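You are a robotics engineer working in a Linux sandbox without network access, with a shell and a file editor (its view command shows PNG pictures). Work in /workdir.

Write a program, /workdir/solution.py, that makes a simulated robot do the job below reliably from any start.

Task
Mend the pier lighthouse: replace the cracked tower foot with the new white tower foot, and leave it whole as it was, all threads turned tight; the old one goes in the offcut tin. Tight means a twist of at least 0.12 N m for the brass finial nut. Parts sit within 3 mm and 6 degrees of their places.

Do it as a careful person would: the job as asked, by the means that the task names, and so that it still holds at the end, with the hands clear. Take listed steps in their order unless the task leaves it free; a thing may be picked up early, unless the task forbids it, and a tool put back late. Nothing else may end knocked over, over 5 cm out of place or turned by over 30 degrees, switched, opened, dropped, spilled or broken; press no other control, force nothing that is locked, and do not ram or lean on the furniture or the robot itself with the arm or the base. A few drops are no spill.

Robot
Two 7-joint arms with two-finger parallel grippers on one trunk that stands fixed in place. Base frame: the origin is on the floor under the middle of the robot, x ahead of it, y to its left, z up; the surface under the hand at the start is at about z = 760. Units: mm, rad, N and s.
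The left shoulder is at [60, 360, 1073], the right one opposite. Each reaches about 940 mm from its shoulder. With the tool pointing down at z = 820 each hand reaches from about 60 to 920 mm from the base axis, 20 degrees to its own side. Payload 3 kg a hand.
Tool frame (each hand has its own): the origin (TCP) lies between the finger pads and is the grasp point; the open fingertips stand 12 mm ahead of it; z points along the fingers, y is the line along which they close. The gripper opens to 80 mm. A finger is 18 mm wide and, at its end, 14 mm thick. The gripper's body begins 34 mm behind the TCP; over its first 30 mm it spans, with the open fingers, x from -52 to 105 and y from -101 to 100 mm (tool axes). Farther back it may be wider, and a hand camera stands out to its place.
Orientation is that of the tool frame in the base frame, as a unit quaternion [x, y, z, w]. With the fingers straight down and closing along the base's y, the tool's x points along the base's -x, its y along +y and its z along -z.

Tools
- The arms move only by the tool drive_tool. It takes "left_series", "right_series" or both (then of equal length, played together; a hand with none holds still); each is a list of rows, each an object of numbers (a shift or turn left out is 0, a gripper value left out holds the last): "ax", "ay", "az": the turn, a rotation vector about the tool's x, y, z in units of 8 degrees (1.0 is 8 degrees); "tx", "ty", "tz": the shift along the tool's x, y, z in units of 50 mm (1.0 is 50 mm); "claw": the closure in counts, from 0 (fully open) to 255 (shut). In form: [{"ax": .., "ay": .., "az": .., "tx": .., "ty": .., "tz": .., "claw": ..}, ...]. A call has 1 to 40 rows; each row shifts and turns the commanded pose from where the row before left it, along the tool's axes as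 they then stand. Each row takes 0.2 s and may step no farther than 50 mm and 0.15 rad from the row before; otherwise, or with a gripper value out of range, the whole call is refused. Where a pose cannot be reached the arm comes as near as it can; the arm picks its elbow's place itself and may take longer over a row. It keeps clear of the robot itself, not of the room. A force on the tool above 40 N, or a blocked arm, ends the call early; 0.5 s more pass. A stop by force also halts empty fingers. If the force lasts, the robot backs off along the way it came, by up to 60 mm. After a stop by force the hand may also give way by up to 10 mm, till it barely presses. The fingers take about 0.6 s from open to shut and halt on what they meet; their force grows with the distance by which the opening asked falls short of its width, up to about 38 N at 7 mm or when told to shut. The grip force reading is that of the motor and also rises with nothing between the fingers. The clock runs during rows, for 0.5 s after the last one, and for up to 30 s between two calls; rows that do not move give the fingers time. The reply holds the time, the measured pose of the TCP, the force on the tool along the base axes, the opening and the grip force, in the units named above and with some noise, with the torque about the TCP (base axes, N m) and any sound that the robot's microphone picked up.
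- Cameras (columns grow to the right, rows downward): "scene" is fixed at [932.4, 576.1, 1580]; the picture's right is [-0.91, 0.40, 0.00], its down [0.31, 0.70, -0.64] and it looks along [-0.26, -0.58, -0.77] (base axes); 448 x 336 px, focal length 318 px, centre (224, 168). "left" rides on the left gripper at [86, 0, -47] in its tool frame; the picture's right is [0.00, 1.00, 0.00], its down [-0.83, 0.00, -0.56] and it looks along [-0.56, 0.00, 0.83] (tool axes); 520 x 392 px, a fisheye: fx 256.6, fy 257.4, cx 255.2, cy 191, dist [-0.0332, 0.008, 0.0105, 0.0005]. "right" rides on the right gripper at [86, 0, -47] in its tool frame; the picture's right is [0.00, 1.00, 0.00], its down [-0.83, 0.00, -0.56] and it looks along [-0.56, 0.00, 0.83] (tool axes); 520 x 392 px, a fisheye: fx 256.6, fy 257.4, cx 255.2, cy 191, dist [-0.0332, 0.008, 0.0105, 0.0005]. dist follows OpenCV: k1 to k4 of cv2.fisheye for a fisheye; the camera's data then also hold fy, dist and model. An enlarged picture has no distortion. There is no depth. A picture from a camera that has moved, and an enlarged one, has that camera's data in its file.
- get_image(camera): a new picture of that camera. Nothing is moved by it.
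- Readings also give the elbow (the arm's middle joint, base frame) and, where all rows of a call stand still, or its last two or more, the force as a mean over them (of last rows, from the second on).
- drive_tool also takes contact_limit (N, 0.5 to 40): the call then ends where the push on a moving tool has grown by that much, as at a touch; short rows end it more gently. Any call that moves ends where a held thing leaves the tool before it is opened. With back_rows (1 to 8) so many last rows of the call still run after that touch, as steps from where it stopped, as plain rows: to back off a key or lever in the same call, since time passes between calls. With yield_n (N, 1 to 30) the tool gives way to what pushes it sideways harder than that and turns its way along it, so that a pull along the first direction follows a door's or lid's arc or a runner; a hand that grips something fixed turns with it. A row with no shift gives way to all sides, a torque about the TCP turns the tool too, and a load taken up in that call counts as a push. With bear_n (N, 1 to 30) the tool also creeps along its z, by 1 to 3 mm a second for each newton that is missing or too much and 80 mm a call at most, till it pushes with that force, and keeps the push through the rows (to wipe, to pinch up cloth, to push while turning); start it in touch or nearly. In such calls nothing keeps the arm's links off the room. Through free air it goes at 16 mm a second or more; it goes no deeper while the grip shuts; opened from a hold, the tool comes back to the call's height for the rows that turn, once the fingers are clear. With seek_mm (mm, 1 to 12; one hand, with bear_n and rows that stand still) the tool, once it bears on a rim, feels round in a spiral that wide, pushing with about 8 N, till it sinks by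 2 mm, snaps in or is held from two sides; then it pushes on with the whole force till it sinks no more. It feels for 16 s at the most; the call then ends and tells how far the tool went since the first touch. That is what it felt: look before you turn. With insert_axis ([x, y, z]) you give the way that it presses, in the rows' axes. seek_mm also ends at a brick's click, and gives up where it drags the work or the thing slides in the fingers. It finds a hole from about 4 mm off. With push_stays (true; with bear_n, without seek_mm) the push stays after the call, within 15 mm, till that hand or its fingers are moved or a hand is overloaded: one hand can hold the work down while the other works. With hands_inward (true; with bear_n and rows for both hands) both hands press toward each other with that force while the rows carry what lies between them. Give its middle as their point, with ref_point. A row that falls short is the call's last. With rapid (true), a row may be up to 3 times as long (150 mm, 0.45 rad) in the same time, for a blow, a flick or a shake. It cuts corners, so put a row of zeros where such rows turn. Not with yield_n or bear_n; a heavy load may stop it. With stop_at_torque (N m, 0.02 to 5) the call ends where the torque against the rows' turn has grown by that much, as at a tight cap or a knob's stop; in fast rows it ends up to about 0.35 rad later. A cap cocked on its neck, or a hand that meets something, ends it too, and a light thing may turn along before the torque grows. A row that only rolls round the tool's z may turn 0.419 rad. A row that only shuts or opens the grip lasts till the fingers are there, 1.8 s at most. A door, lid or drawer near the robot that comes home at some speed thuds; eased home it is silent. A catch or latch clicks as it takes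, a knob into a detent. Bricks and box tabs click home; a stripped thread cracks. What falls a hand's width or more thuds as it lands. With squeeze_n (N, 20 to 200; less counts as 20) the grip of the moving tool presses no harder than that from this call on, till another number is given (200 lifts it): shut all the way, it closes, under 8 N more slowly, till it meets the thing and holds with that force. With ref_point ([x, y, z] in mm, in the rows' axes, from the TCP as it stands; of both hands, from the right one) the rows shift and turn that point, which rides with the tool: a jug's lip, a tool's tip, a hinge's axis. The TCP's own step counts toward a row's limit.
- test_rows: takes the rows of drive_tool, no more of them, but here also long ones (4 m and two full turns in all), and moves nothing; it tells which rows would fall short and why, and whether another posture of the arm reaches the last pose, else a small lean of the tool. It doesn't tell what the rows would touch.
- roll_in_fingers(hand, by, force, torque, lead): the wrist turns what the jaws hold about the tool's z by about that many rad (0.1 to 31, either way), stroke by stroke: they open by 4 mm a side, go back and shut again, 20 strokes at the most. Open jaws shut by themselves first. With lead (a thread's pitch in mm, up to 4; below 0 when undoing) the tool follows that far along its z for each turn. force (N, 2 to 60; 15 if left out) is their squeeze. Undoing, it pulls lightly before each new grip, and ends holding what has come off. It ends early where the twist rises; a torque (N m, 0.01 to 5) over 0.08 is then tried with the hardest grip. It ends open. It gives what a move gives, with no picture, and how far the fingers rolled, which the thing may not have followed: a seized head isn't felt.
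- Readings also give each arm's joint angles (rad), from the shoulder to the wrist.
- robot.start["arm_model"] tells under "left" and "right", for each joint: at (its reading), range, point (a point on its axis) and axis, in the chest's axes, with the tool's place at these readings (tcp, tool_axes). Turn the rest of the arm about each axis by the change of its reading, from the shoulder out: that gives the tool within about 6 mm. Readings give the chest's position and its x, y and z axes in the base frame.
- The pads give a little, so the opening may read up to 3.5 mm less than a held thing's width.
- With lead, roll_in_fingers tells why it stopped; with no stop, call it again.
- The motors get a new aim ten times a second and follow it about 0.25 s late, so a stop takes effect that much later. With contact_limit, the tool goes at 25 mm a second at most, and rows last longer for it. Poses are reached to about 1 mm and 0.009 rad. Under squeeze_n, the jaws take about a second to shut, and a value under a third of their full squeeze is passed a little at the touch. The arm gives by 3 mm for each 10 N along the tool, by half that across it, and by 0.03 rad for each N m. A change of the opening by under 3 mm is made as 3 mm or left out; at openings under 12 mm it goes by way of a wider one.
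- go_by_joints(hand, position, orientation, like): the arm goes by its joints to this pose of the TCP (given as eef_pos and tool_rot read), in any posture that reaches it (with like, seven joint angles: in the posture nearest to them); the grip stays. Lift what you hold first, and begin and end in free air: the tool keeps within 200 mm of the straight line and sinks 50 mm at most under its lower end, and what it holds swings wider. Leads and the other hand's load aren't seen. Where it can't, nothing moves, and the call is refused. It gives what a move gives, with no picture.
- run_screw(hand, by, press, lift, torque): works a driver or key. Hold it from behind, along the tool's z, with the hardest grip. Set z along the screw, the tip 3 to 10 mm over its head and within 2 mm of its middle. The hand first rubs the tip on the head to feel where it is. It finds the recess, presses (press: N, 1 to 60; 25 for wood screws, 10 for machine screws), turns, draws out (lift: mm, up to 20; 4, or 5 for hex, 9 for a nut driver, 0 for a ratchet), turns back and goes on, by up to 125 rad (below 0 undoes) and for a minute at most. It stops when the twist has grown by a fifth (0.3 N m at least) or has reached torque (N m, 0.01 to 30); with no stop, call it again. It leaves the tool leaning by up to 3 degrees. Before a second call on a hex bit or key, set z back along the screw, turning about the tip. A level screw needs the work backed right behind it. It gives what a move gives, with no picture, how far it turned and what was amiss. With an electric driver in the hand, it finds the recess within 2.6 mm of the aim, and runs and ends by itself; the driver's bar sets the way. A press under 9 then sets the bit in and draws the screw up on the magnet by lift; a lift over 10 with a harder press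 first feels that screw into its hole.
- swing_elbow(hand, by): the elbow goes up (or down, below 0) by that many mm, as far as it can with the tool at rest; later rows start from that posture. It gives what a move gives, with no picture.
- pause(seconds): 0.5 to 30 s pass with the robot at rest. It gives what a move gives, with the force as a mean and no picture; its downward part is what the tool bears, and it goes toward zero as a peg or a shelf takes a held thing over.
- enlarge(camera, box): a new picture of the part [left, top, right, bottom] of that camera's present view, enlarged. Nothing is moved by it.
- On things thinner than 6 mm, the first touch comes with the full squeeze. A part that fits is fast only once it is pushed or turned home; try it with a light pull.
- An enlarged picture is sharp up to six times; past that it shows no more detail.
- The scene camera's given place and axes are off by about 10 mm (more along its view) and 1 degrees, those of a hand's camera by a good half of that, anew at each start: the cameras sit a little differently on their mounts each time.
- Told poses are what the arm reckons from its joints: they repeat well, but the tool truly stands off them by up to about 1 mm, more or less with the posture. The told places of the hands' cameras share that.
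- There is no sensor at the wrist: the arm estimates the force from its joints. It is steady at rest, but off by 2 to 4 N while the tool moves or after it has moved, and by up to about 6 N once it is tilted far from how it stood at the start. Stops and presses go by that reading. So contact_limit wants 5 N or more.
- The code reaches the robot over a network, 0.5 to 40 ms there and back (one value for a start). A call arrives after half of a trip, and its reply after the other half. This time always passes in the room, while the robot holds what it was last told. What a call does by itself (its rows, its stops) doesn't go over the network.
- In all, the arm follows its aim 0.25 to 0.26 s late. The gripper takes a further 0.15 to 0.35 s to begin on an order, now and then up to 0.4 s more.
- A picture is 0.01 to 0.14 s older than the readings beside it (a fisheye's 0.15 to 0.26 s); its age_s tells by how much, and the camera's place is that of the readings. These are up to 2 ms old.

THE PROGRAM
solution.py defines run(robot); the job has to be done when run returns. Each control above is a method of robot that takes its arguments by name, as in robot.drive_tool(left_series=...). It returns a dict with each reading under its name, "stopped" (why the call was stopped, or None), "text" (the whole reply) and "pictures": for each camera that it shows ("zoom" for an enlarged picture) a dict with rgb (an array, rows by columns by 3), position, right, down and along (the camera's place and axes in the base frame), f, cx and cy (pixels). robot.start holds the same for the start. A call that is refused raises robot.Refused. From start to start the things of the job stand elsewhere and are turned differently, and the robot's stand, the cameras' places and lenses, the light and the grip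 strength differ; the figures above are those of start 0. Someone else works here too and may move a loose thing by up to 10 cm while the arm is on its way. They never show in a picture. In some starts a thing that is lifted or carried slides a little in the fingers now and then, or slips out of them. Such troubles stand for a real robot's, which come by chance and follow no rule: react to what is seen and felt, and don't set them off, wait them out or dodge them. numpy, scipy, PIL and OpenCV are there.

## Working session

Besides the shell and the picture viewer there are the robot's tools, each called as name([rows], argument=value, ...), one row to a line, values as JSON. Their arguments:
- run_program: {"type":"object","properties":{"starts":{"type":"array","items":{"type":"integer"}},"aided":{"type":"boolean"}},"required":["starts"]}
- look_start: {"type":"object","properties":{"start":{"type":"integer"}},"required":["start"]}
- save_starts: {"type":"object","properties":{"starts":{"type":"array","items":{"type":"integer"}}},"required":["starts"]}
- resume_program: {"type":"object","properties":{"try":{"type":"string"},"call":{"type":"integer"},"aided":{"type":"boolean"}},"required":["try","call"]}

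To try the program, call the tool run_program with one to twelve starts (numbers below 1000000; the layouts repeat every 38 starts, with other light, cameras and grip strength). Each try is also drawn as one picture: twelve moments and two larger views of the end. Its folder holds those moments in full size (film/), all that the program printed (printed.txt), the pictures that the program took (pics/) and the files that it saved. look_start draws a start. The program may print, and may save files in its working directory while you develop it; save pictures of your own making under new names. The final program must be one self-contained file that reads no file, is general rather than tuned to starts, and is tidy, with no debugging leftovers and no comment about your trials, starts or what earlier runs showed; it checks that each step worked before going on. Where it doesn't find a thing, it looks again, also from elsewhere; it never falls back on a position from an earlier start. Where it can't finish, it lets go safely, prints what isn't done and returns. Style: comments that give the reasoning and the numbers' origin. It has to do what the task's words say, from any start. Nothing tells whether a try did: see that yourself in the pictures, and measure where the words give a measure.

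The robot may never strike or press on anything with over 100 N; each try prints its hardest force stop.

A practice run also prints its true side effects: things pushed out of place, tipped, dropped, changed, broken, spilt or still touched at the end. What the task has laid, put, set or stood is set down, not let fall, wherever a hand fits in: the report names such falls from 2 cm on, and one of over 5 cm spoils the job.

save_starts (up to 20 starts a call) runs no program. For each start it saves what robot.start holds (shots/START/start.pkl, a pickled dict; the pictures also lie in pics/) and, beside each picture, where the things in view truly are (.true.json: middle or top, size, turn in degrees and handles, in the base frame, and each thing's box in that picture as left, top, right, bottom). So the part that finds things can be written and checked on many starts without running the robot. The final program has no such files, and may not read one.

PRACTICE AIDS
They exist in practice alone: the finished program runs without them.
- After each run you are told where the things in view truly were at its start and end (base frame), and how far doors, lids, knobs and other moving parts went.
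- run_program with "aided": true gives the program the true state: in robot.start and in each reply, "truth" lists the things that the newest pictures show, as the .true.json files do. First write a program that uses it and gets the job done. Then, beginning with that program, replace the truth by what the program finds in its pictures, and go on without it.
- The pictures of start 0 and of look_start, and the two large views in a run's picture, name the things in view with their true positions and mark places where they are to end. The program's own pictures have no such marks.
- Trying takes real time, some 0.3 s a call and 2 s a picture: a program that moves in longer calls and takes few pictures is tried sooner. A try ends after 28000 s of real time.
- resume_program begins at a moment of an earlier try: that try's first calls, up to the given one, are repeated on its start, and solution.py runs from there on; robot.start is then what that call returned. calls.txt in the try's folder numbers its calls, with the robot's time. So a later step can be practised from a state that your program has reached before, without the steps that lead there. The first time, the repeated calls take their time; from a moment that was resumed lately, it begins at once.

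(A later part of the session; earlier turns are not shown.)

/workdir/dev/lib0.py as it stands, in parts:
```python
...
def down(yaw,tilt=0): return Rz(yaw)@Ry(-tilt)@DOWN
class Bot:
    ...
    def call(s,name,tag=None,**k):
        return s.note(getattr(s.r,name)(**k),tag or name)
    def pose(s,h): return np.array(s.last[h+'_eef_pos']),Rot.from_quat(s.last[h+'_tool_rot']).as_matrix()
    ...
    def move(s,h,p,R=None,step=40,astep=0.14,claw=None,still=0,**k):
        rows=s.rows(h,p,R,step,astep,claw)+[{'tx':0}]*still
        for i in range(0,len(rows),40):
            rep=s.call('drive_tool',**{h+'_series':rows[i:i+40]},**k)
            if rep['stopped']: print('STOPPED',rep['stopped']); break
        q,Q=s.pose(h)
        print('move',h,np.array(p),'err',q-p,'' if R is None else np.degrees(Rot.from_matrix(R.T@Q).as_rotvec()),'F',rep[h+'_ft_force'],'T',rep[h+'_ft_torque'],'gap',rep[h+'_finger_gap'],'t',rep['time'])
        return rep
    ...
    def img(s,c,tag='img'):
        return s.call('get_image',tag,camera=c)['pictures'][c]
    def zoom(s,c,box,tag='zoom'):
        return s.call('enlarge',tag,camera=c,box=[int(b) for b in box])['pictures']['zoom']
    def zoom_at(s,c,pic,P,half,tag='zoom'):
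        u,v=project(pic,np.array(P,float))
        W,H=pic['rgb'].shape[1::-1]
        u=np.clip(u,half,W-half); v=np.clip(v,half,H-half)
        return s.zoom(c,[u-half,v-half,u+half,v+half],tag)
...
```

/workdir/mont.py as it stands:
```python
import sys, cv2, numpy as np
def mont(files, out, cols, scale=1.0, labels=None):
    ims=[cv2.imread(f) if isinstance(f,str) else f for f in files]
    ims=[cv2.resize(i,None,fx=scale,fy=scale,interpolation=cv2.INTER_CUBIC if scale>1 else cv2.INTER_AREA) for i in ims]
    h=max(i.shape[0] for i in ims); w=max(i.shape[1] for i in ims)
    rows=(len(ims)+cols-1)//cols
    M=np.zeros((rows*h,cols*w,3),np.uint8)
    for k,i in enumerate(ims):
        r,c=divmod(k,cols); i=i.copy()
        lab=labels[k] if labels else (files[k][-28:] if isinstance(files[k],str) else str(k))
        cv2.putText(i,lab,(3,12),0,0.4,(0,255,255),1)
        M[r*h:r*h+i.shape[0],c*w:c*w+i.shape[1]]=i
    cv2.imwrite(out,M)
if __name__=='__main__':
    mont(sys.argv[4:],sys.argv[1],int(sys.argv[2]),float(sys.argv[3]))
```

```bash
cd /workdir; ls runs/004_start2 runs/004_start2/pics; grep -v dict_keys runs/004_start2/printed.txt | cut -c1-300; cat runs/004_start2/calls.txt | cut -c1-200 | head -20; python3 - <<'E'
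import pickle
L=pickle.load(open('runs/004_start2/log.pkl','rb'))
for t,r,_ in L:
    ex={k:v for k,v in r.items() if not k.startswith(('left_','right_','chest')) and k not in('text','truth','pictures','arm_model')}
    print(t,ex)
E
```

```text
runs/004_start2:
calls.txt
film
film.png
log.pkl
pics
printed.txt
solution.py

runs/004_start2/pics:
000_left.json
000_left.png
000_right.json
000_right.png
000_scene.json
000_scene.png
004_right.json
004_right.png
005_zoom.json
005_zoom.png
006_zoom.json
006_zoom.png
007_zoom.json
007_zoom.png
009_right.json
009_right.png
010_zoom.json
010_zoom.png
012_right.json
012_right.png
013_zoom.json
013_zoom.png
016_right.json
016_right.png
017_zoom.json
017_zoom.png
021_right.json
021_right.png
022_zoom.json
022_zoom.png
024_right.json
024_right.png
025_zoom.json
025_zoom.png
028_right.json
028_right.png
029_zoom.json
029_zoom.png
031_right.json
031_right.png
032_zoom.json
032_zoom.png
move left [ 420  350 1100] err [ 0.  -0.2 -0.3] [0.229 0.    0.115] F [-1.5, -0.6, 0.1] T [0.13, -0.33, 0.22] gap 80.0 t 2.5
move right [ 326.847 -154.     950.   ] err [-0.247  0.4    0.2  ] [ 0.03  -0.128  0.111] F [-2.2, 0.3, -0.4] T [0.13, -0.29, 0.09] gap 80.0 t 5.3
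cam in tool [ 85.542   0.41  -47.447]
{'position': array([ 228.8, -152.9,  948.3]), 'right': array([0.002, 1.   , 0.003]), 'down': array([ 0.433, -0.003,  0.901]), 'along': array([ 0.901, -0.001, -0.433]), 'f': 511.8, 'cx': 263.1, 'cy': 297.6, 'age_s': 0.246, 'rgb': (520, 520, 3)}
1.99 times; it has an f, cx and cy of its own
taken
time: 5.3
left_eef_pos: [419.9, 349.6, 1099.8]
left_tool_rot: [0.0, 1.0, 0.0, 0.0]
left_ft_force: [-0.7, 0.3, 0.6]
left_ft_torque: [-0.11, -0.23, 0.28]
left_finger_gap: 80.0
left_grasp_force: 0.0
left_joint angles: [0.41, -0.648, -0.333, 2.574, -0.215, 1.197, 0.22]
left_elbow: [-46.8, 436.1, 1372.2]
right_eef_pos: [326.6, -153.6, 950.2]
right_tool_rot: [0.001, 0.966, 0.0, 0.26]
right_ft_force: [-2.2, 0.3, -0.4]
right_ft_torque: [0.13, -0.29, 0.09]
right_finger_gap: 80.0
right_grasp_force: 0.0
right_joint angles: [-0.129, -1.278, 1.436, 3.005, 1.389, 0.773, 0.016]
right_elbow: [-226.1, -240.0, 1175.1]
right joints allow a turn about the tool's z of: [2.094, -3.665]
chest position: [0.0, 0.2, 1072.9]
chest axes: [[1.0, 0.0, 0.0], [0.0, 1.0, -0.0001], [0.0, 0.0001, 1.0]]
{'position': array([ 228.8, -152.7,  948.3]), 'right': array([0.002, 1.   , 0.003]), 'down': array([ 0.433, -0.004,  0.901]), 'along': array([ 0.901, -0.001, -0.433]), 'f': 1408.8, 'cx': 267.1, 'cy': 473.7, 'age_s': 0.219, 'rgb': (520, 520, 3)}
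move right [ 398.667 -256.571  950.   ] err [-58.367  85.071   0.3  ] [28.569  0.077 49.759] F [-0.4, -0.9, -0.4] T [0.07, -0.11, 0.0] gap 80.0 t 6.3
cam in tool [ 85.011   0.343 -47.097]
{'position': array([ 245.5, -192.4,  948.8]), 'right': array([-0.218,  0.976,  0.003]), 'down': array([0.426, 0.092, 0.9  ]), 'along': array([ 0.878,  0.197, -0.436]), 'f': 505.1, 'cx': 274.2, 'cy': 316.1, 'age_s': 0.233, 'rgb': (520, 520, 3)}
move right [ 519.616 -224.162  950.   ] err [ 0.284 -0.738  0.3  ] [-0.202  0.115  0.264] F [-1.5, -1.4, -0.2] T [0.08, -0.29, -0.16] gap 80.0 t 10.0
cam in tool [ 85.937  -0.945 -47.315]
{'position': array([ 595.5, -287.4,  948.4]), 'right': array([-0.644, -0.765,  0.003]), 'down': array([-0.331,  0.282,  0.9  ]), 'along': array([-0.69 ,  0.579, -0.435]), 'f': 512.6, 'cx': 260.3, 'cy': 294.7, 'age_s': 0.228, 'rgb': (520, 520, 3)}
move right [381.423 -59.47  950.   ] err [ 32.977 -38.53    1.   ] [18.465  0.052 33.119] F [-1.4, -0.5, 2.2] T [0.28, -0.23, 0.12] gap 80.0 t 13.9
cam in tool [ 86.26    0.438 -47.378]
{'position': array([428.4,  -0.6, 949.3]), 'right': array([ 0.99 , -0.138,  0.01 ]), 'down': array([-0.069, -0.435,  0.898]), 'along': array([-0.12 , -0.89 , -0.441]), 'f': 460.0, 'cx': 159.1, 'cy': 393.1, 'age_s': 0.239, 'rgb': (520, 520, 3)}
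move right [ 436. -154. 1000.] err [-21.7  56.3 -49.1] [ 25.143 -22.393  95.597] F [-1.4, -0.5, 2.2] T [0.27, -0.24, 0.12] gap 80.0 t 14.6
move right [ 509.  -12. 1000.] err [-94.8 -85.8 -49.2] [ 25.143 -22.393  95.597] F [-1.4, -0.5, 2.2] T [0.27, -0.24, 0.12] gap 80.0 t 15.3
move right [509. -12. 930.] err [-94.7 -85.8  20.8] [ 25.143 -22.393  95.597] F [-1.3, -0.6, 2.2] T [0.28, -0.24, 0.12] gap 80.0 t 16.1
cam in tool [ 86.213   0.471 -47.489] [-2.079, -0.086, 2.838, 2.274, -0.316, 1.216, -3.641]
move right [509. -12. 930.] err [-94.8 -86.1  19.7] [  1.721 -29.757   7.87 ] F [-0.9, -1.0, 1.2] T [0.22, -0.14, 0.14] gap 80.0 t 16.8
cam in tool [ 86.41    0.244 -47.488] [-2.077, -0.087, 2.836, 2.274, -0.316, 1.215, -3.641]
move right [509. -12. 930.] err [0.7 0.7 1. ] [ 0.471 -0.033  0.19 ] F [-1.3, -2.3, 0.4] T [0.37, -0.17, 0.02] gap 80.0 t 19.1
cam in tool [ 86.477  -0.054 -47.553] [-1.805, -0.316, 2.445, 2.131, 0.297, 0.784, -3.033]
move right [509. -12. 930.] err [ 0.   0.2 -0.9] [ 0.357 -0.31  -0.209] F [-0.9, 0.3, 0.5] T [-0.02, -0.18, -0.18] gap 80.0 t 23.1
cam in tool [ 85.277  -0.356 -47.259] [-1.471, -0.476, 2.089, 2.119, 0.56, 0.846, -0.944]
1 2.5 s drive_tool
2 5.3 s drive_tool
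3 5.3 s get_image
4 5.3 s enlarge
5 5.3 s enlarge
6 5.3 s enlarge
7 6.3 s drive_tool
8 6.3 s get_image
9 6.3 s enlarge
10 10.0 s drive_tool
11 10.0 s get_image
12 10.0 s enlarge
13 13.9 s drive_tool
14 13.9 s get_image
15 13.9 s enlarge
16 14.6 s drive_tool
17 15.3 s drive_tool
18 16.1 s drive_tool
19 16.1 s get_image
20 16.1 s enlarge
start {'stopped': None, 'time': 0.0}
drive_tool {'stopped': None, 'time': 2.5, "left joints allow a turn about the tool's z of": [4.712, -2.967]}
drive_tool {'stopped': None, 'time': 5.3, "right joints allow a turn about the tool's z of": [2.094, -3.665]}
img {'stopped': None, 'taken': ''}
zoom {'stopped': None, '1.99 times; it has an f, cx and cy of its own': ''}
zoom {'stopped': None, '5.46 times; it has an f, cx and cy of its own': ''}
zoom {'stopped': None, '5.49 times; it has an f, cx and cy of its own': ''}
drive_tool {'stopped': None, 'time': 6.3, 'right hand out of reach, approached as far as the arm can': 'row 2 (row 2: joint 4 at its end (1 is at the shoulder); short by 5.0 mm and 0.052 rad)', "right joints allow a turn about the tool's z of": [2.443, -3.142]}
img {'stopped': None, 'taken': ''}
zoom {'stopped': None, '1.97 times; it has an f, cx and cy of its own': ''}
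drive_tool {'stopped': None, 'time': 10.0, "right joints allow a turn about the tool's z of": [5.061, -0.873]}
img {'stopped': None, 'taken': ''}
zoom {'stopped': None, '2.00 times; it has an f, cx and cy of its own': ''}
drive_tool {'stopped': None, 'time': 13.9, 'right hand out of reach, approached as far as the arm can': 'row 16 (row 16: joint 3, 7 at its end (1 is at the shoulder); short by 8.0 mm and 0.105 rad)', "right joints allow a turn about the tool's z of": [5.76, 0.0]}
img {'stopped': None, 'taken': ''}
zoom {'stopped': None, '1.79 times; it has an f, cx and cy of its own': ''}
drive_tool {'stopped': None, 'time': 14.6, 'right hand out of reach, approached as far as the arm can': 'row 1 (row 1: joint 3, 7 at its end (1 is at the shoulder); short by 6.0 mm and 0.14 rad)', "right joints allow a turn about the tool's z of": [5.76, 0.0]}
drive_tool {'stopped': None, 'time': 15.3, 'right hand out of reach, approached as far as the arm can': 'row 1 (row 1: joint 3, 7 at its end (1 is at the shoulder); short by 11.0 mm and 0.14 rad)', "right joints allow a turn about the tool's z of": [5.76, 0.0]}
drive_tool {'stopped': None, 'time': 16.1, 'right hand out of reach, approached as far as the arm can': 'row 1 (row 1: joint 3, 7 at its end (1 is at the shoulder); short by 10.0 mm and 0.14 rad)', "right joints allow a turn about the tool's z of": [5.76, 0.0]}
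img {'stopped': None, 'taken': ''}
zoom {'stopped': None, '2.36 times; it has an f, cx and cy of its own': ''}
drive_tool {'stopped': None, 'time': 16.8, 'right hand out of reach, approached as far as the arm can': 'row 1 (row 1: joint 3, 7 at its end (1 is at the shoulder); short by 32.0 mm and 0.122 rad)', "right joints allow a turn about the tool's z of": [5.76, 0.0]}
img {'stopped': None, 'taken': ''}
zoom {'stopped': None, '2.35 times; it has an f, cx and cy of its own': ''}
drive_tool {'stopped': None, 'time': 19.1, "right joints allow a turn about the tool's z of": [5.585, -0.698]}
img {'stopped': None, 'taken': ''}
zoom {'stopped': None, '4.84 times; it has an f, cx and cy of its own': ''}
drive_tool {'stopped': None, 'time': 23.1, "right joints allow a turn about the tool's z of": [3.316, -2.967]}
img {'stopped': None, 'taken': ''}
zoom {'stopped': None, '4.83 times; it has an f, cx and cy of its own': ''}
```

View /workdir/runs/004_start2/film.png

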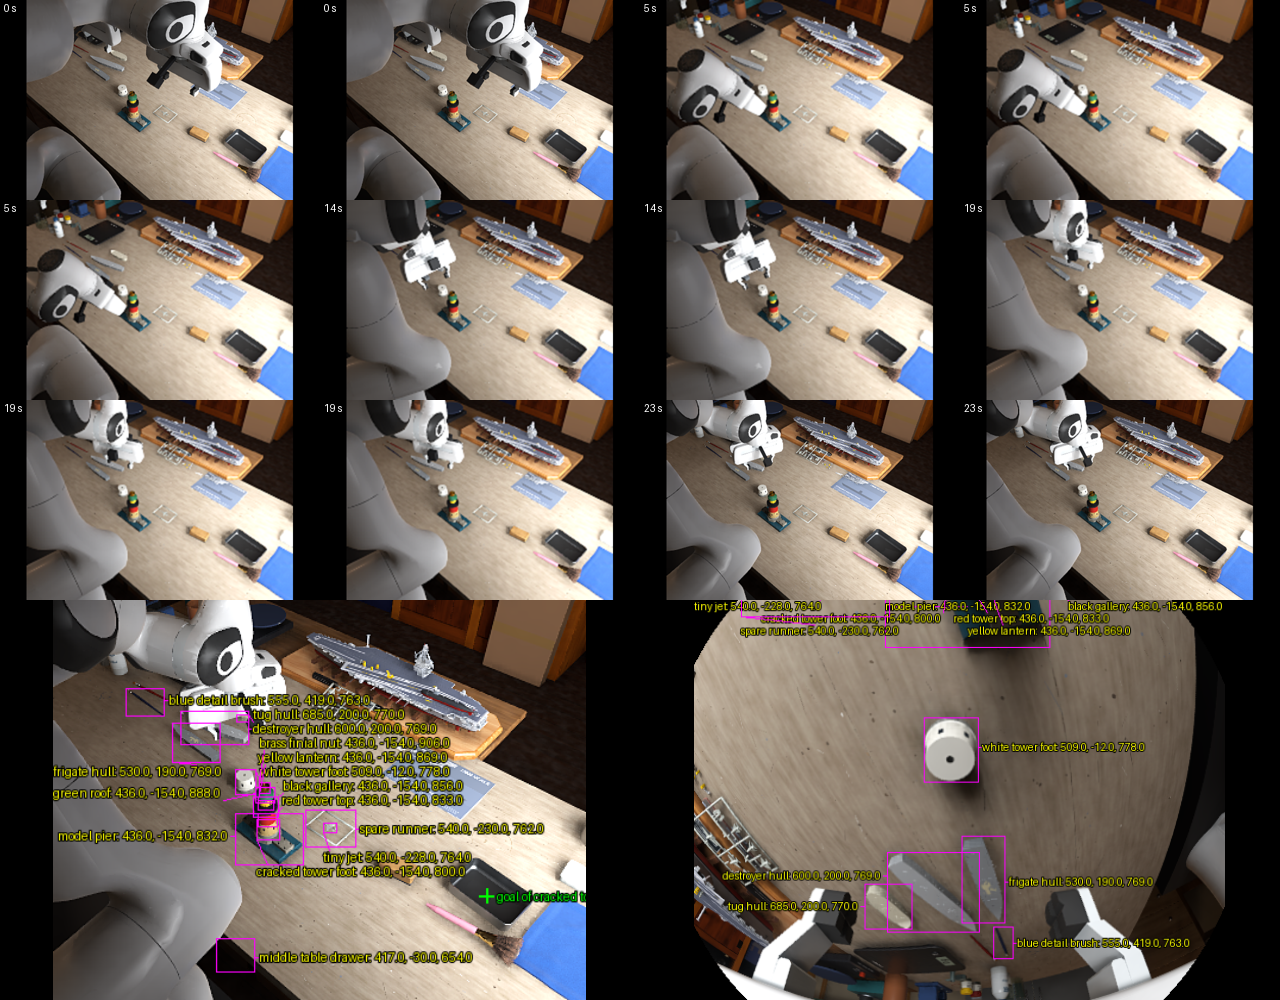

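```bash
cd /workdir; python3 mont.py v/a.png 3 1.2 runs/004_start2/pics/0{05,06,07,10,13,17,22,29,32}_zoom.png
```

```text
(no output)
```

View /workdir/v/a.png

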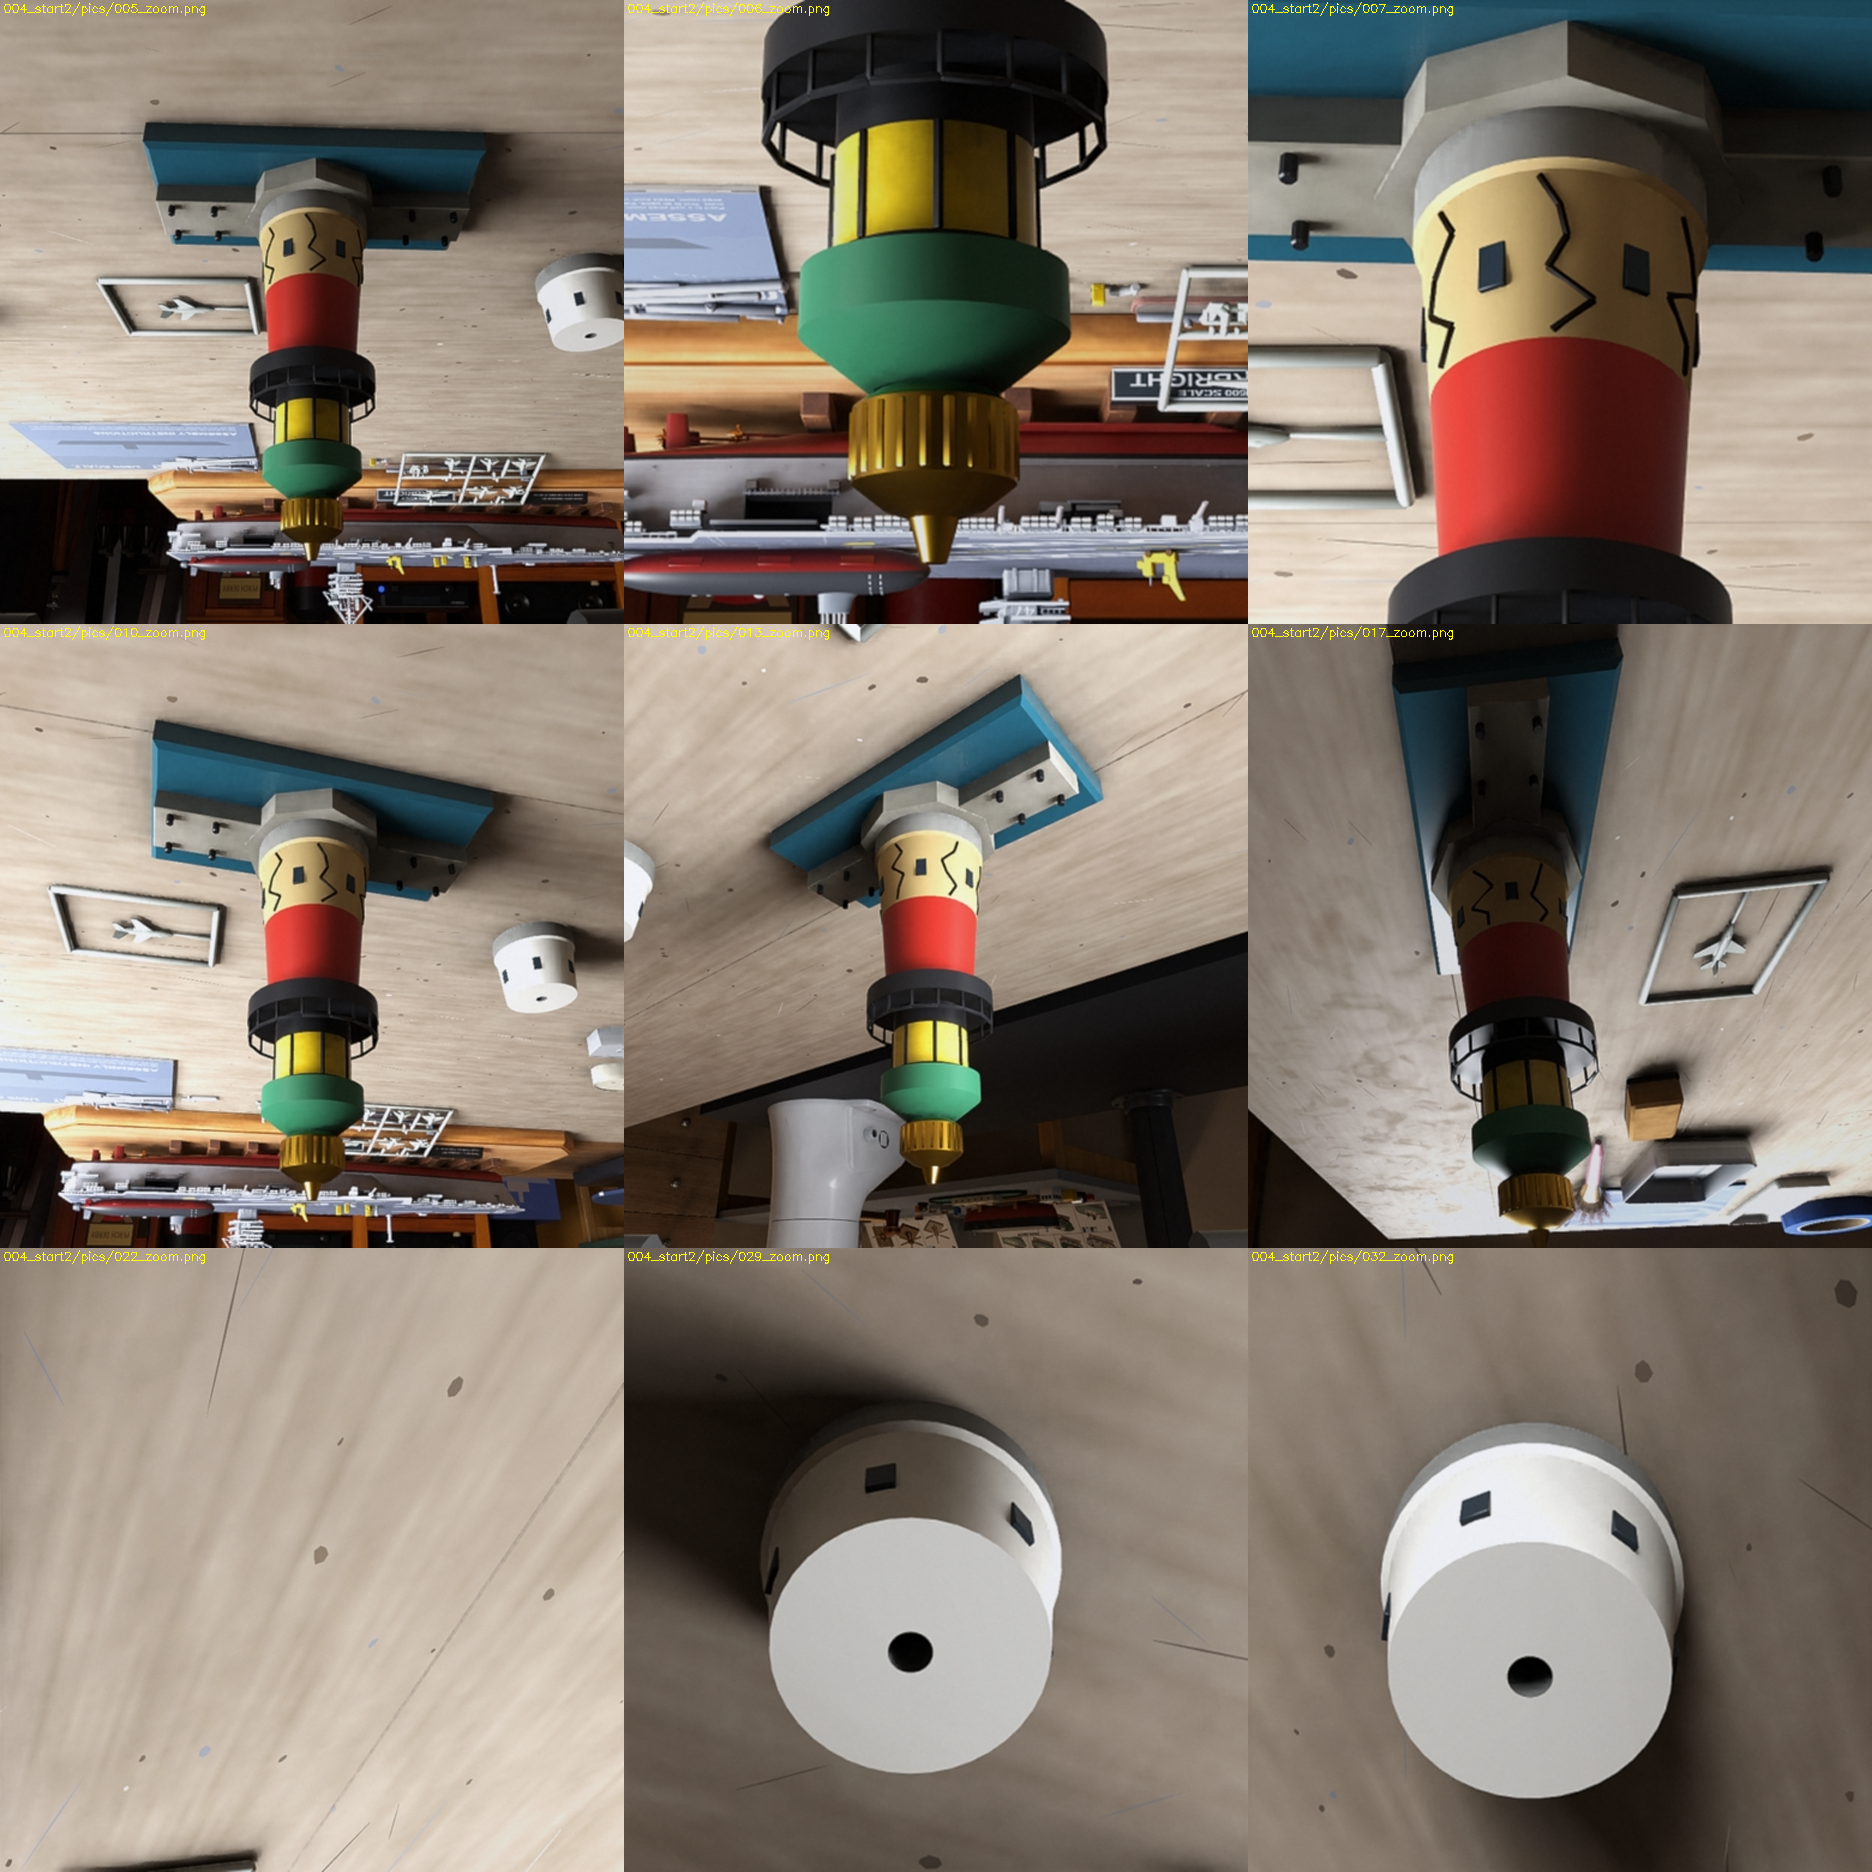

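```bash
cd /workdir; cat >> dev/lib0.py <<'E'
def show(b,*names):
    for n,t in b.truth.items():
        if any(k in n for k in names): print('   T',n,t.get('centre'),'yaw',t.get('yaw'),'tilt',t.get('tilt'),t.get('foot_top_z'))
def extra(r):
    return {k:v for k,v in r.items() if not k.startswith(('left_','right_','chest')) and k not in('text','truth','pictures','arm_model')}
E
cat > dev/e2.py <<'E'
def main(b):
    h='right'
    P=np.array(b.truth['model pier']['centre']); N=np.array(b.truth['white tower foot']['centre'])
    b.move('left',[420,350,1100],down(0))
    R=down(0)
    b.move(h,[P[0],P[1],960],R,claw=150)
    b.move('left',[P[0],P[1]+230,940],down(-90,45))
    b.move(h,[P[0],P[1],908],R,step=15)
    b.move(h,[P[0],P[1],908],R,step=15)
    pic=b.img(h); b.zoom_at(h,pic,[P[0],P[1],905],60)
    lp=b.img('left'); b.zoom_at('left',lp,[P[0],P[1],905],40)
    for i in range(5):
        r=b.call('roll_in_fingers',hand=h,by=-6.28,force=20,torque=0.4,lead=-1.0)
        print(extra(r), b.pose(h)[0], r['right_tool_rot'], r['right_finger_gap'], r['right_ft_force'],r['right_ft_torque'])
        b.zoom_at('left',lp,[P[0],P[1],905],40); show(b,'pier','nut','roof')
        if r['right_finger_gap']<22: break
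E
cat dev/lib0.py dev/e2.py > solution.py
```

```text
(no output)
```

run_program(starts=[2], aided=true)

```text
start 2: the program ran to its end; ended at 161 s after 19 calls; force stops 0; side effects: none; picture: runs/005_start2/film.png
truly, at the start (base frame, mm): model pier middle [436.0, -154.0, 832.0], turned -92.0 degrees; white tower foot middle [509.0, -12.0, 778.0], turned -89.0 degrees; red tower top middle [436.0, -154.0, 833.0], turned -92.0 degrees; black gallery middle [436.0, -154.0, 856.0], turned -92.0 degrees; yellow lantern middle [436.0, -154.0, 869.0], turned -92.0 degrees; green roof middle [436.0, -154.0, 888.0], turned -92.0 degrees; brass finial nut middle [436.0, -154.0, 906.0], turned -92.0 degrees; cracked tower foot middle [436.0, -154.0, 800.0], turned -92.0 degrees; offcut tin top [600.0, -560.0, 761.0], turned -90.0 degrees; cork sanding block middle [540.0, -400.0, 772.0], turned -82.0 degrees; tiny jet middle [540.0, -228.0, 764.0], turned -90.0 degrees; spare runner middle [540.0, -230.0, 762.0], turned -90.0 degrees; frigate hull middle [530.0, 190.0, 769.0], turned -93.0 degrees; middle table drawer middle [417.0, -30.0, 654.0], slid to 0.0 (shut 0.0, open 310.0); destroyer hull middle [600.0, 200.0, 769.0], turned -78.0 degrees; dusting brush middle [515.0, -570.0, 776.0], turned -87.0 degrees
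truly, at the end (base frame, mm): model pier middle [435.0, -154.0, 832.0], turned -69.0 degrees; white tower foot middle [509.0, -12.0, 778.0], turned -89.0 degrees; red tower top middle [435.0, -154.0, 833.0], turned -69.0 degrees; black gallery middle [435.0, -154.0, 856.0], turned -69.0 degrees; yellow lantern middle [435.0, -154.0, 869.0], turned -69.0 degrees; green roof middle [435.0, -154.0, 888.0], turned -69.0 degrees; brass finial nut middle [435.0, -154.0, 910.0], turned -102.0 degrees; cracked tower foot middle [435.0, -154.0, 800.0], turned -69.0 degrees; offcut tin top [600.0, -560.0, 761.0], turned -90.0 degrees; tiny jet middle [540.0, -228.0, 764.0], turned -90.0 degrees; spare runner middle [540.0, -230.0, 762.0], turned -90.0 degrees; frigate hull middle [530.0, 190.0, 769.0], turned -93.0 degrees; destroyer hull middle [600.0, 200.0, 769.0], turned -78.0 degrees; middle table drawer middle [417.0, -30.0, 654.0], slid to 0.0 (shut 0.0, open 310.0); cork sanding block middle [540.0, -400.0, 772.0], turned -82.0 degrees; sprue corner middle [847.0, -188.0, 762.0], turned -90.0 degrees
truly, parts that move: middle table drawer slides from 0 (shut) to 310 (open) mm: 0 at the start, 0 to 0 on the way, 0 at the end; kitchen scale tare button slides from 0 (shut) to 2 (open) mm: -0 at the start, -0 to -0 on the way, -0 at the end
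15] F [-1.5, -0.6, 0.1] T [0.13, -0.33, 0.22] gap 80.0 t 2.5
move right [ 436. -154.  960.] err [-0.3  1.  -0.1] [0.344 0.344 0.115] F [-0.3, -0.7, 0.2] T [0.25, -0.12, 0.11] gap 32.9 t 4.8
move left [436.  76. 940.] err [0.  0.2 0.2] [ 0.181 -0.258  0.013] F [-1.1, 0.4, 1.0] T [0.2, -0.09, 0.3] gap 80.0 t 7.9
move right [ 436. -154.  908.] err [ 0.3 -0.8 -0.2] [-0.115 -0.229  0.115] F [0.4, -1.1, 0.2] T [0.18, -0.09, 0.06] gap 32.9 t 9.2
move right [ 436. -154.  908.] err [-0.1  0.5 -0.4] [-0.115 -0.229  0.115] F [-1.9, -2.1, 0.9] T [0.27, -0.24, 0.12] gap 32.9 t 9.9
{'stopped': None, 'time': 33.7, 'fingers rolled': -6.283, 'strokes': 3} [ 434.9 -154.3  908.1] [1.0, -0.002, 0.0, 0.0] 31.3 [-3.3, -1.5, -0.2] [0.22, -0.29, 0.01]
   T model pier [435.0, -154.0, 832.0] yaw -70.0 tilt 0 [760.0, 905.0]
   T green roof [436.0, -154.0, 888.0] yaw -70.0 tilt 0 [881.0, 896.0]
   T brass finial nut [435.0, -154.0, 907.0] yaw -95.0 tilt 0 [897.0, 917.0]
{'stopped': None, 'time': 65.3, 'fingers rolled': -6.283, 'strokes': 3} [ 435.1 -153.8  908.9] [1.0, -0.006, -0.002, 0.0] 31.3 [-1.2, -1.0, 0.5] [0.3, -0.28, 0.05]
   T model pier [435.0, -154.0, 832.0] yaw -69.0 tilt 0 [760.0, 905.0]
   T green roof [435.0, -154.0, 888.0] yaw -69.0 tilt 0 [881.0, 896.0]
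   T brass finial nut [435.0, -154.0, 907.0] yaw -96.0 tilt 0 [897.0, 917.0]
{'stopped': None, 'time': 97.0, 'fingers rolled': -6.283, 'strokes': 3} [ 435.2 -153.6  909.4] [1.0, -0.005, -0.003, 0.004] 31.3 [-1.3, -1.0, -0.9] [0.18, -0.11, 0.08]
   T model pier [435.0, -154.0, 832.0] yaw -69.0 tilt 0 [760.0, 905.0]
   T green roof [435.0, -154.0, 888.0] yaw -69.0 tilt 0 [881.0, 896.0]
   T brass finial nut [435.0, -154.0, 908.0] yaw -96.0 tilt 0 [898.0, 918.0]
{'stopped': None, 'time': 128.6, 'fingers rolled': -6.283, 'strokes': 3} [ 434.9 -153.6  910.7] [1.0, -0.005, 0.002, 0.004] 31.3 [-0.9, -0.5, 1.6] [0.02, -0.05, 0.0]
   T model pier [435.0, -154.0, 832.0] yaw -69.0 tilt 0 [760.0, 905.0]
   T green roof [435.0, -154.0, 888.0] yaw -69.0 tilt 0 [881.0, 896.0]
   T brass finial nut [435.0, -154.0, 909.0] yaw -99.0 tilt 0 [899.0, 919.0]
{'stopped': None, 'time': 160.8, 'fingers rolled': -6.283, 'strokes': 3} [ 435.6 -153.8  911.3] [1.0, -0.007, 0.004, 0.002] 31.3 [-1.4, -2.0, -0.4] [0.33, -0.08, 0.04]
   T model pier [435.0, -154.0, 832.0] yaw -69.0 tilt 0 [760.0, 905.0]
   T green roof [435.0, -154.0, 888.0] yaw -69.0 tilt 0 [881.0, 896.0]
   T brass finial nut [435.0, -154.0, 910.0] yaw -102.0 tilt 0 [900.0, 920.0]
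```

```bash
cd /workdir; ls runs/005_start2/pics/*.png; python3 mont.py v/a.png 3 1.2 $(ls runs/005_start2/pics/*.png | grep -v 000_)
```

```text
runs/005_start2/pics/000_left.png
runs/005_start2/pics/000_right.png
runs/005_start2/pics/000_scene.png
runs/005_start2/pics/007_right.png
runs/005_start2/pics/008_zoom.png
runs/005_start2/pics/009_left.png
runs/005_start2/pics/010_zoom.png
runs/005_start2/pics/013_zoom.png
runs/005_start2/pics/016_zoom.png
runs/005_start2/pics/019_zoom.png
runs/005_start2/pics/022_zoom.png
runs/005_start2/pics/025_zoom.png
```

View /workdir/v/a.png

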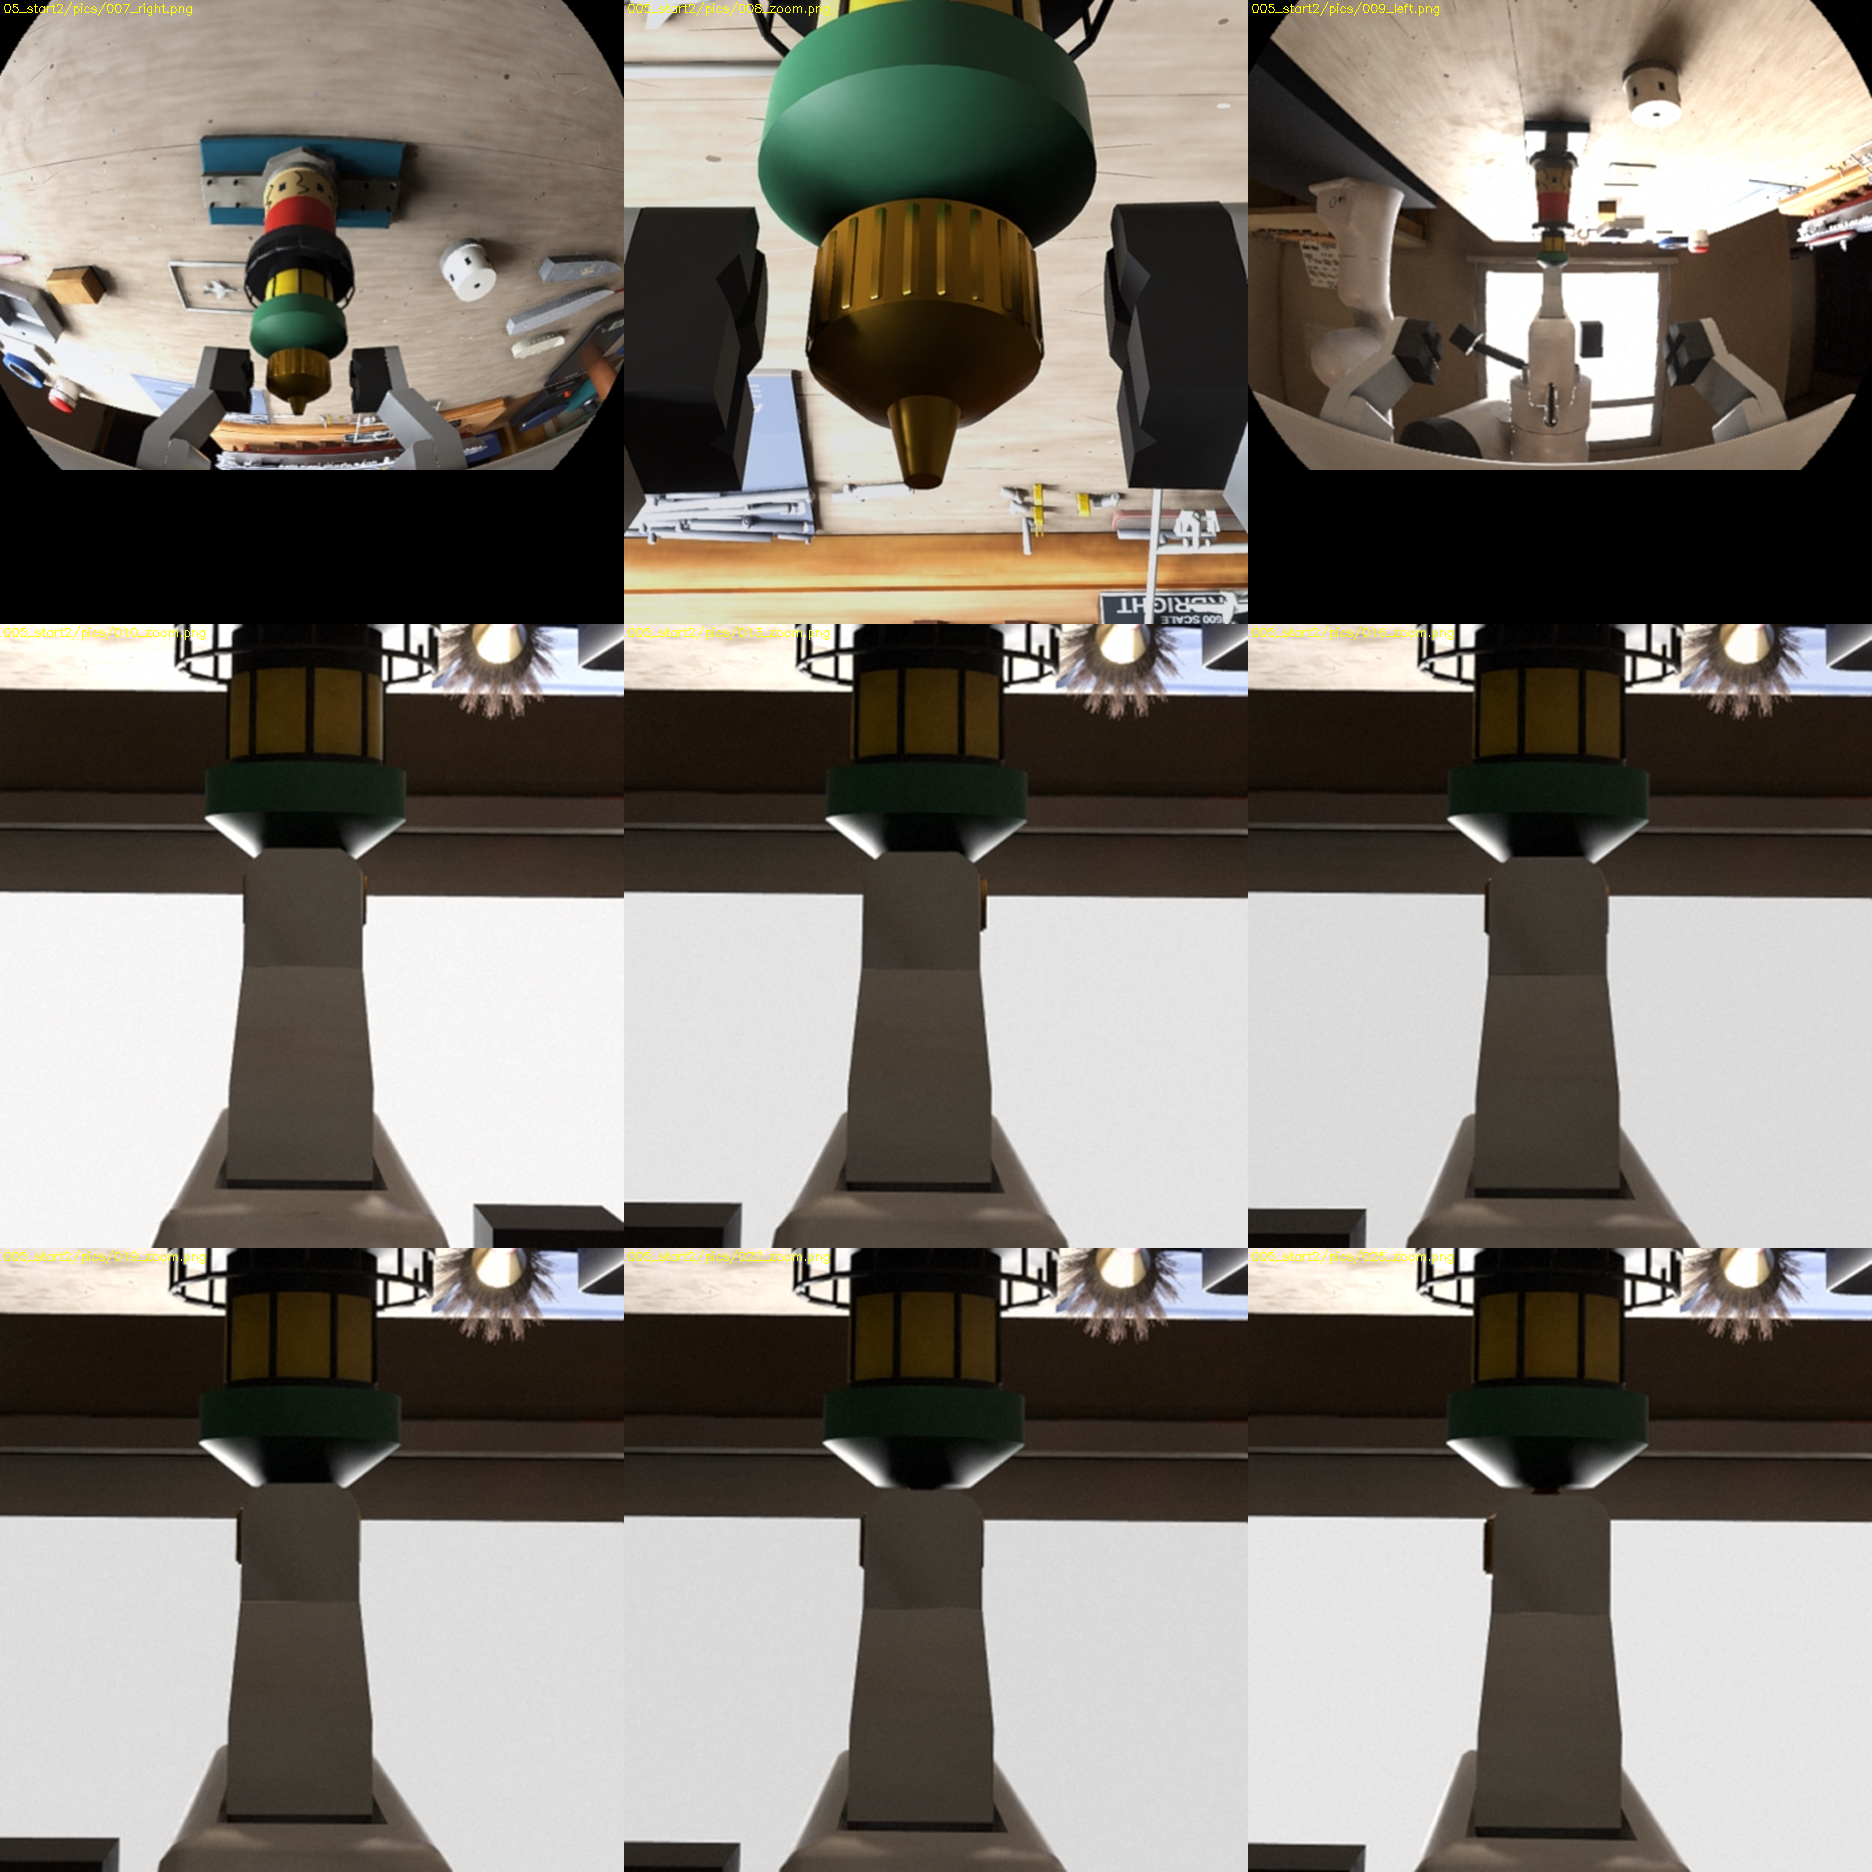

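```bash
cd /workdir; cat > dev/e3.py <<'E'
def main(b):
    h='right'
    P=np.array(b.truth['model pier']['centre']); N=np.array(b.truth['white tower foot']['centre'])
    b.move('left',[420,350,1100],down(0))
    R=down(0)
    cmd=np.array([P[0],P[1],935.])
    b.move(h,cmd,R)
    def obs(tag):
        z=b.zoom(h,[205,170,305,270],tag)
        p,Rt=b.pose(h)
        print(tag,'cmd',cmd-[P[0],P[1],935],'meas-cmd',p-cmd,'cam-cmd',z['position']-cmd,z['along'],z['right'],b.last['right_tool_rot'],b.last['right_ft_force'],b.last['right_ft_torque'])
    def step(d,still=0):
        d=np.array(d,float); cmd[:]+=d
        t=R.T@d/50
        b.call('drive_tool',right_series=[dict(tx=t[0],ty=t[1],tz=t[2])]+[{'tx':0}]*still)
        obs(str(d))
    obs('first')
    step([0,0,0]); step([0,0,0])
    for i in range(4): step([0.3,0,0])
    for i in range(5): step([-0.3,0,0])
    for i in range(4): step([0,0.3,0])
    for i in range(5): step([0,-0.3,0])
    step([0,0,30]); step([0,0,-30]); step([0,0,-5]); step([0,0,5])
    step([0,30,0]); step([0,-30,0]); step([0,-30,0]); step([0,30,0]);step([30,0,0]); step([-30,0,0]); step([-30,0,0]); step([30,0,0])
E
cat dev/lib0.py dev/e3.py > solution.py
```

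```text
(no output)
```

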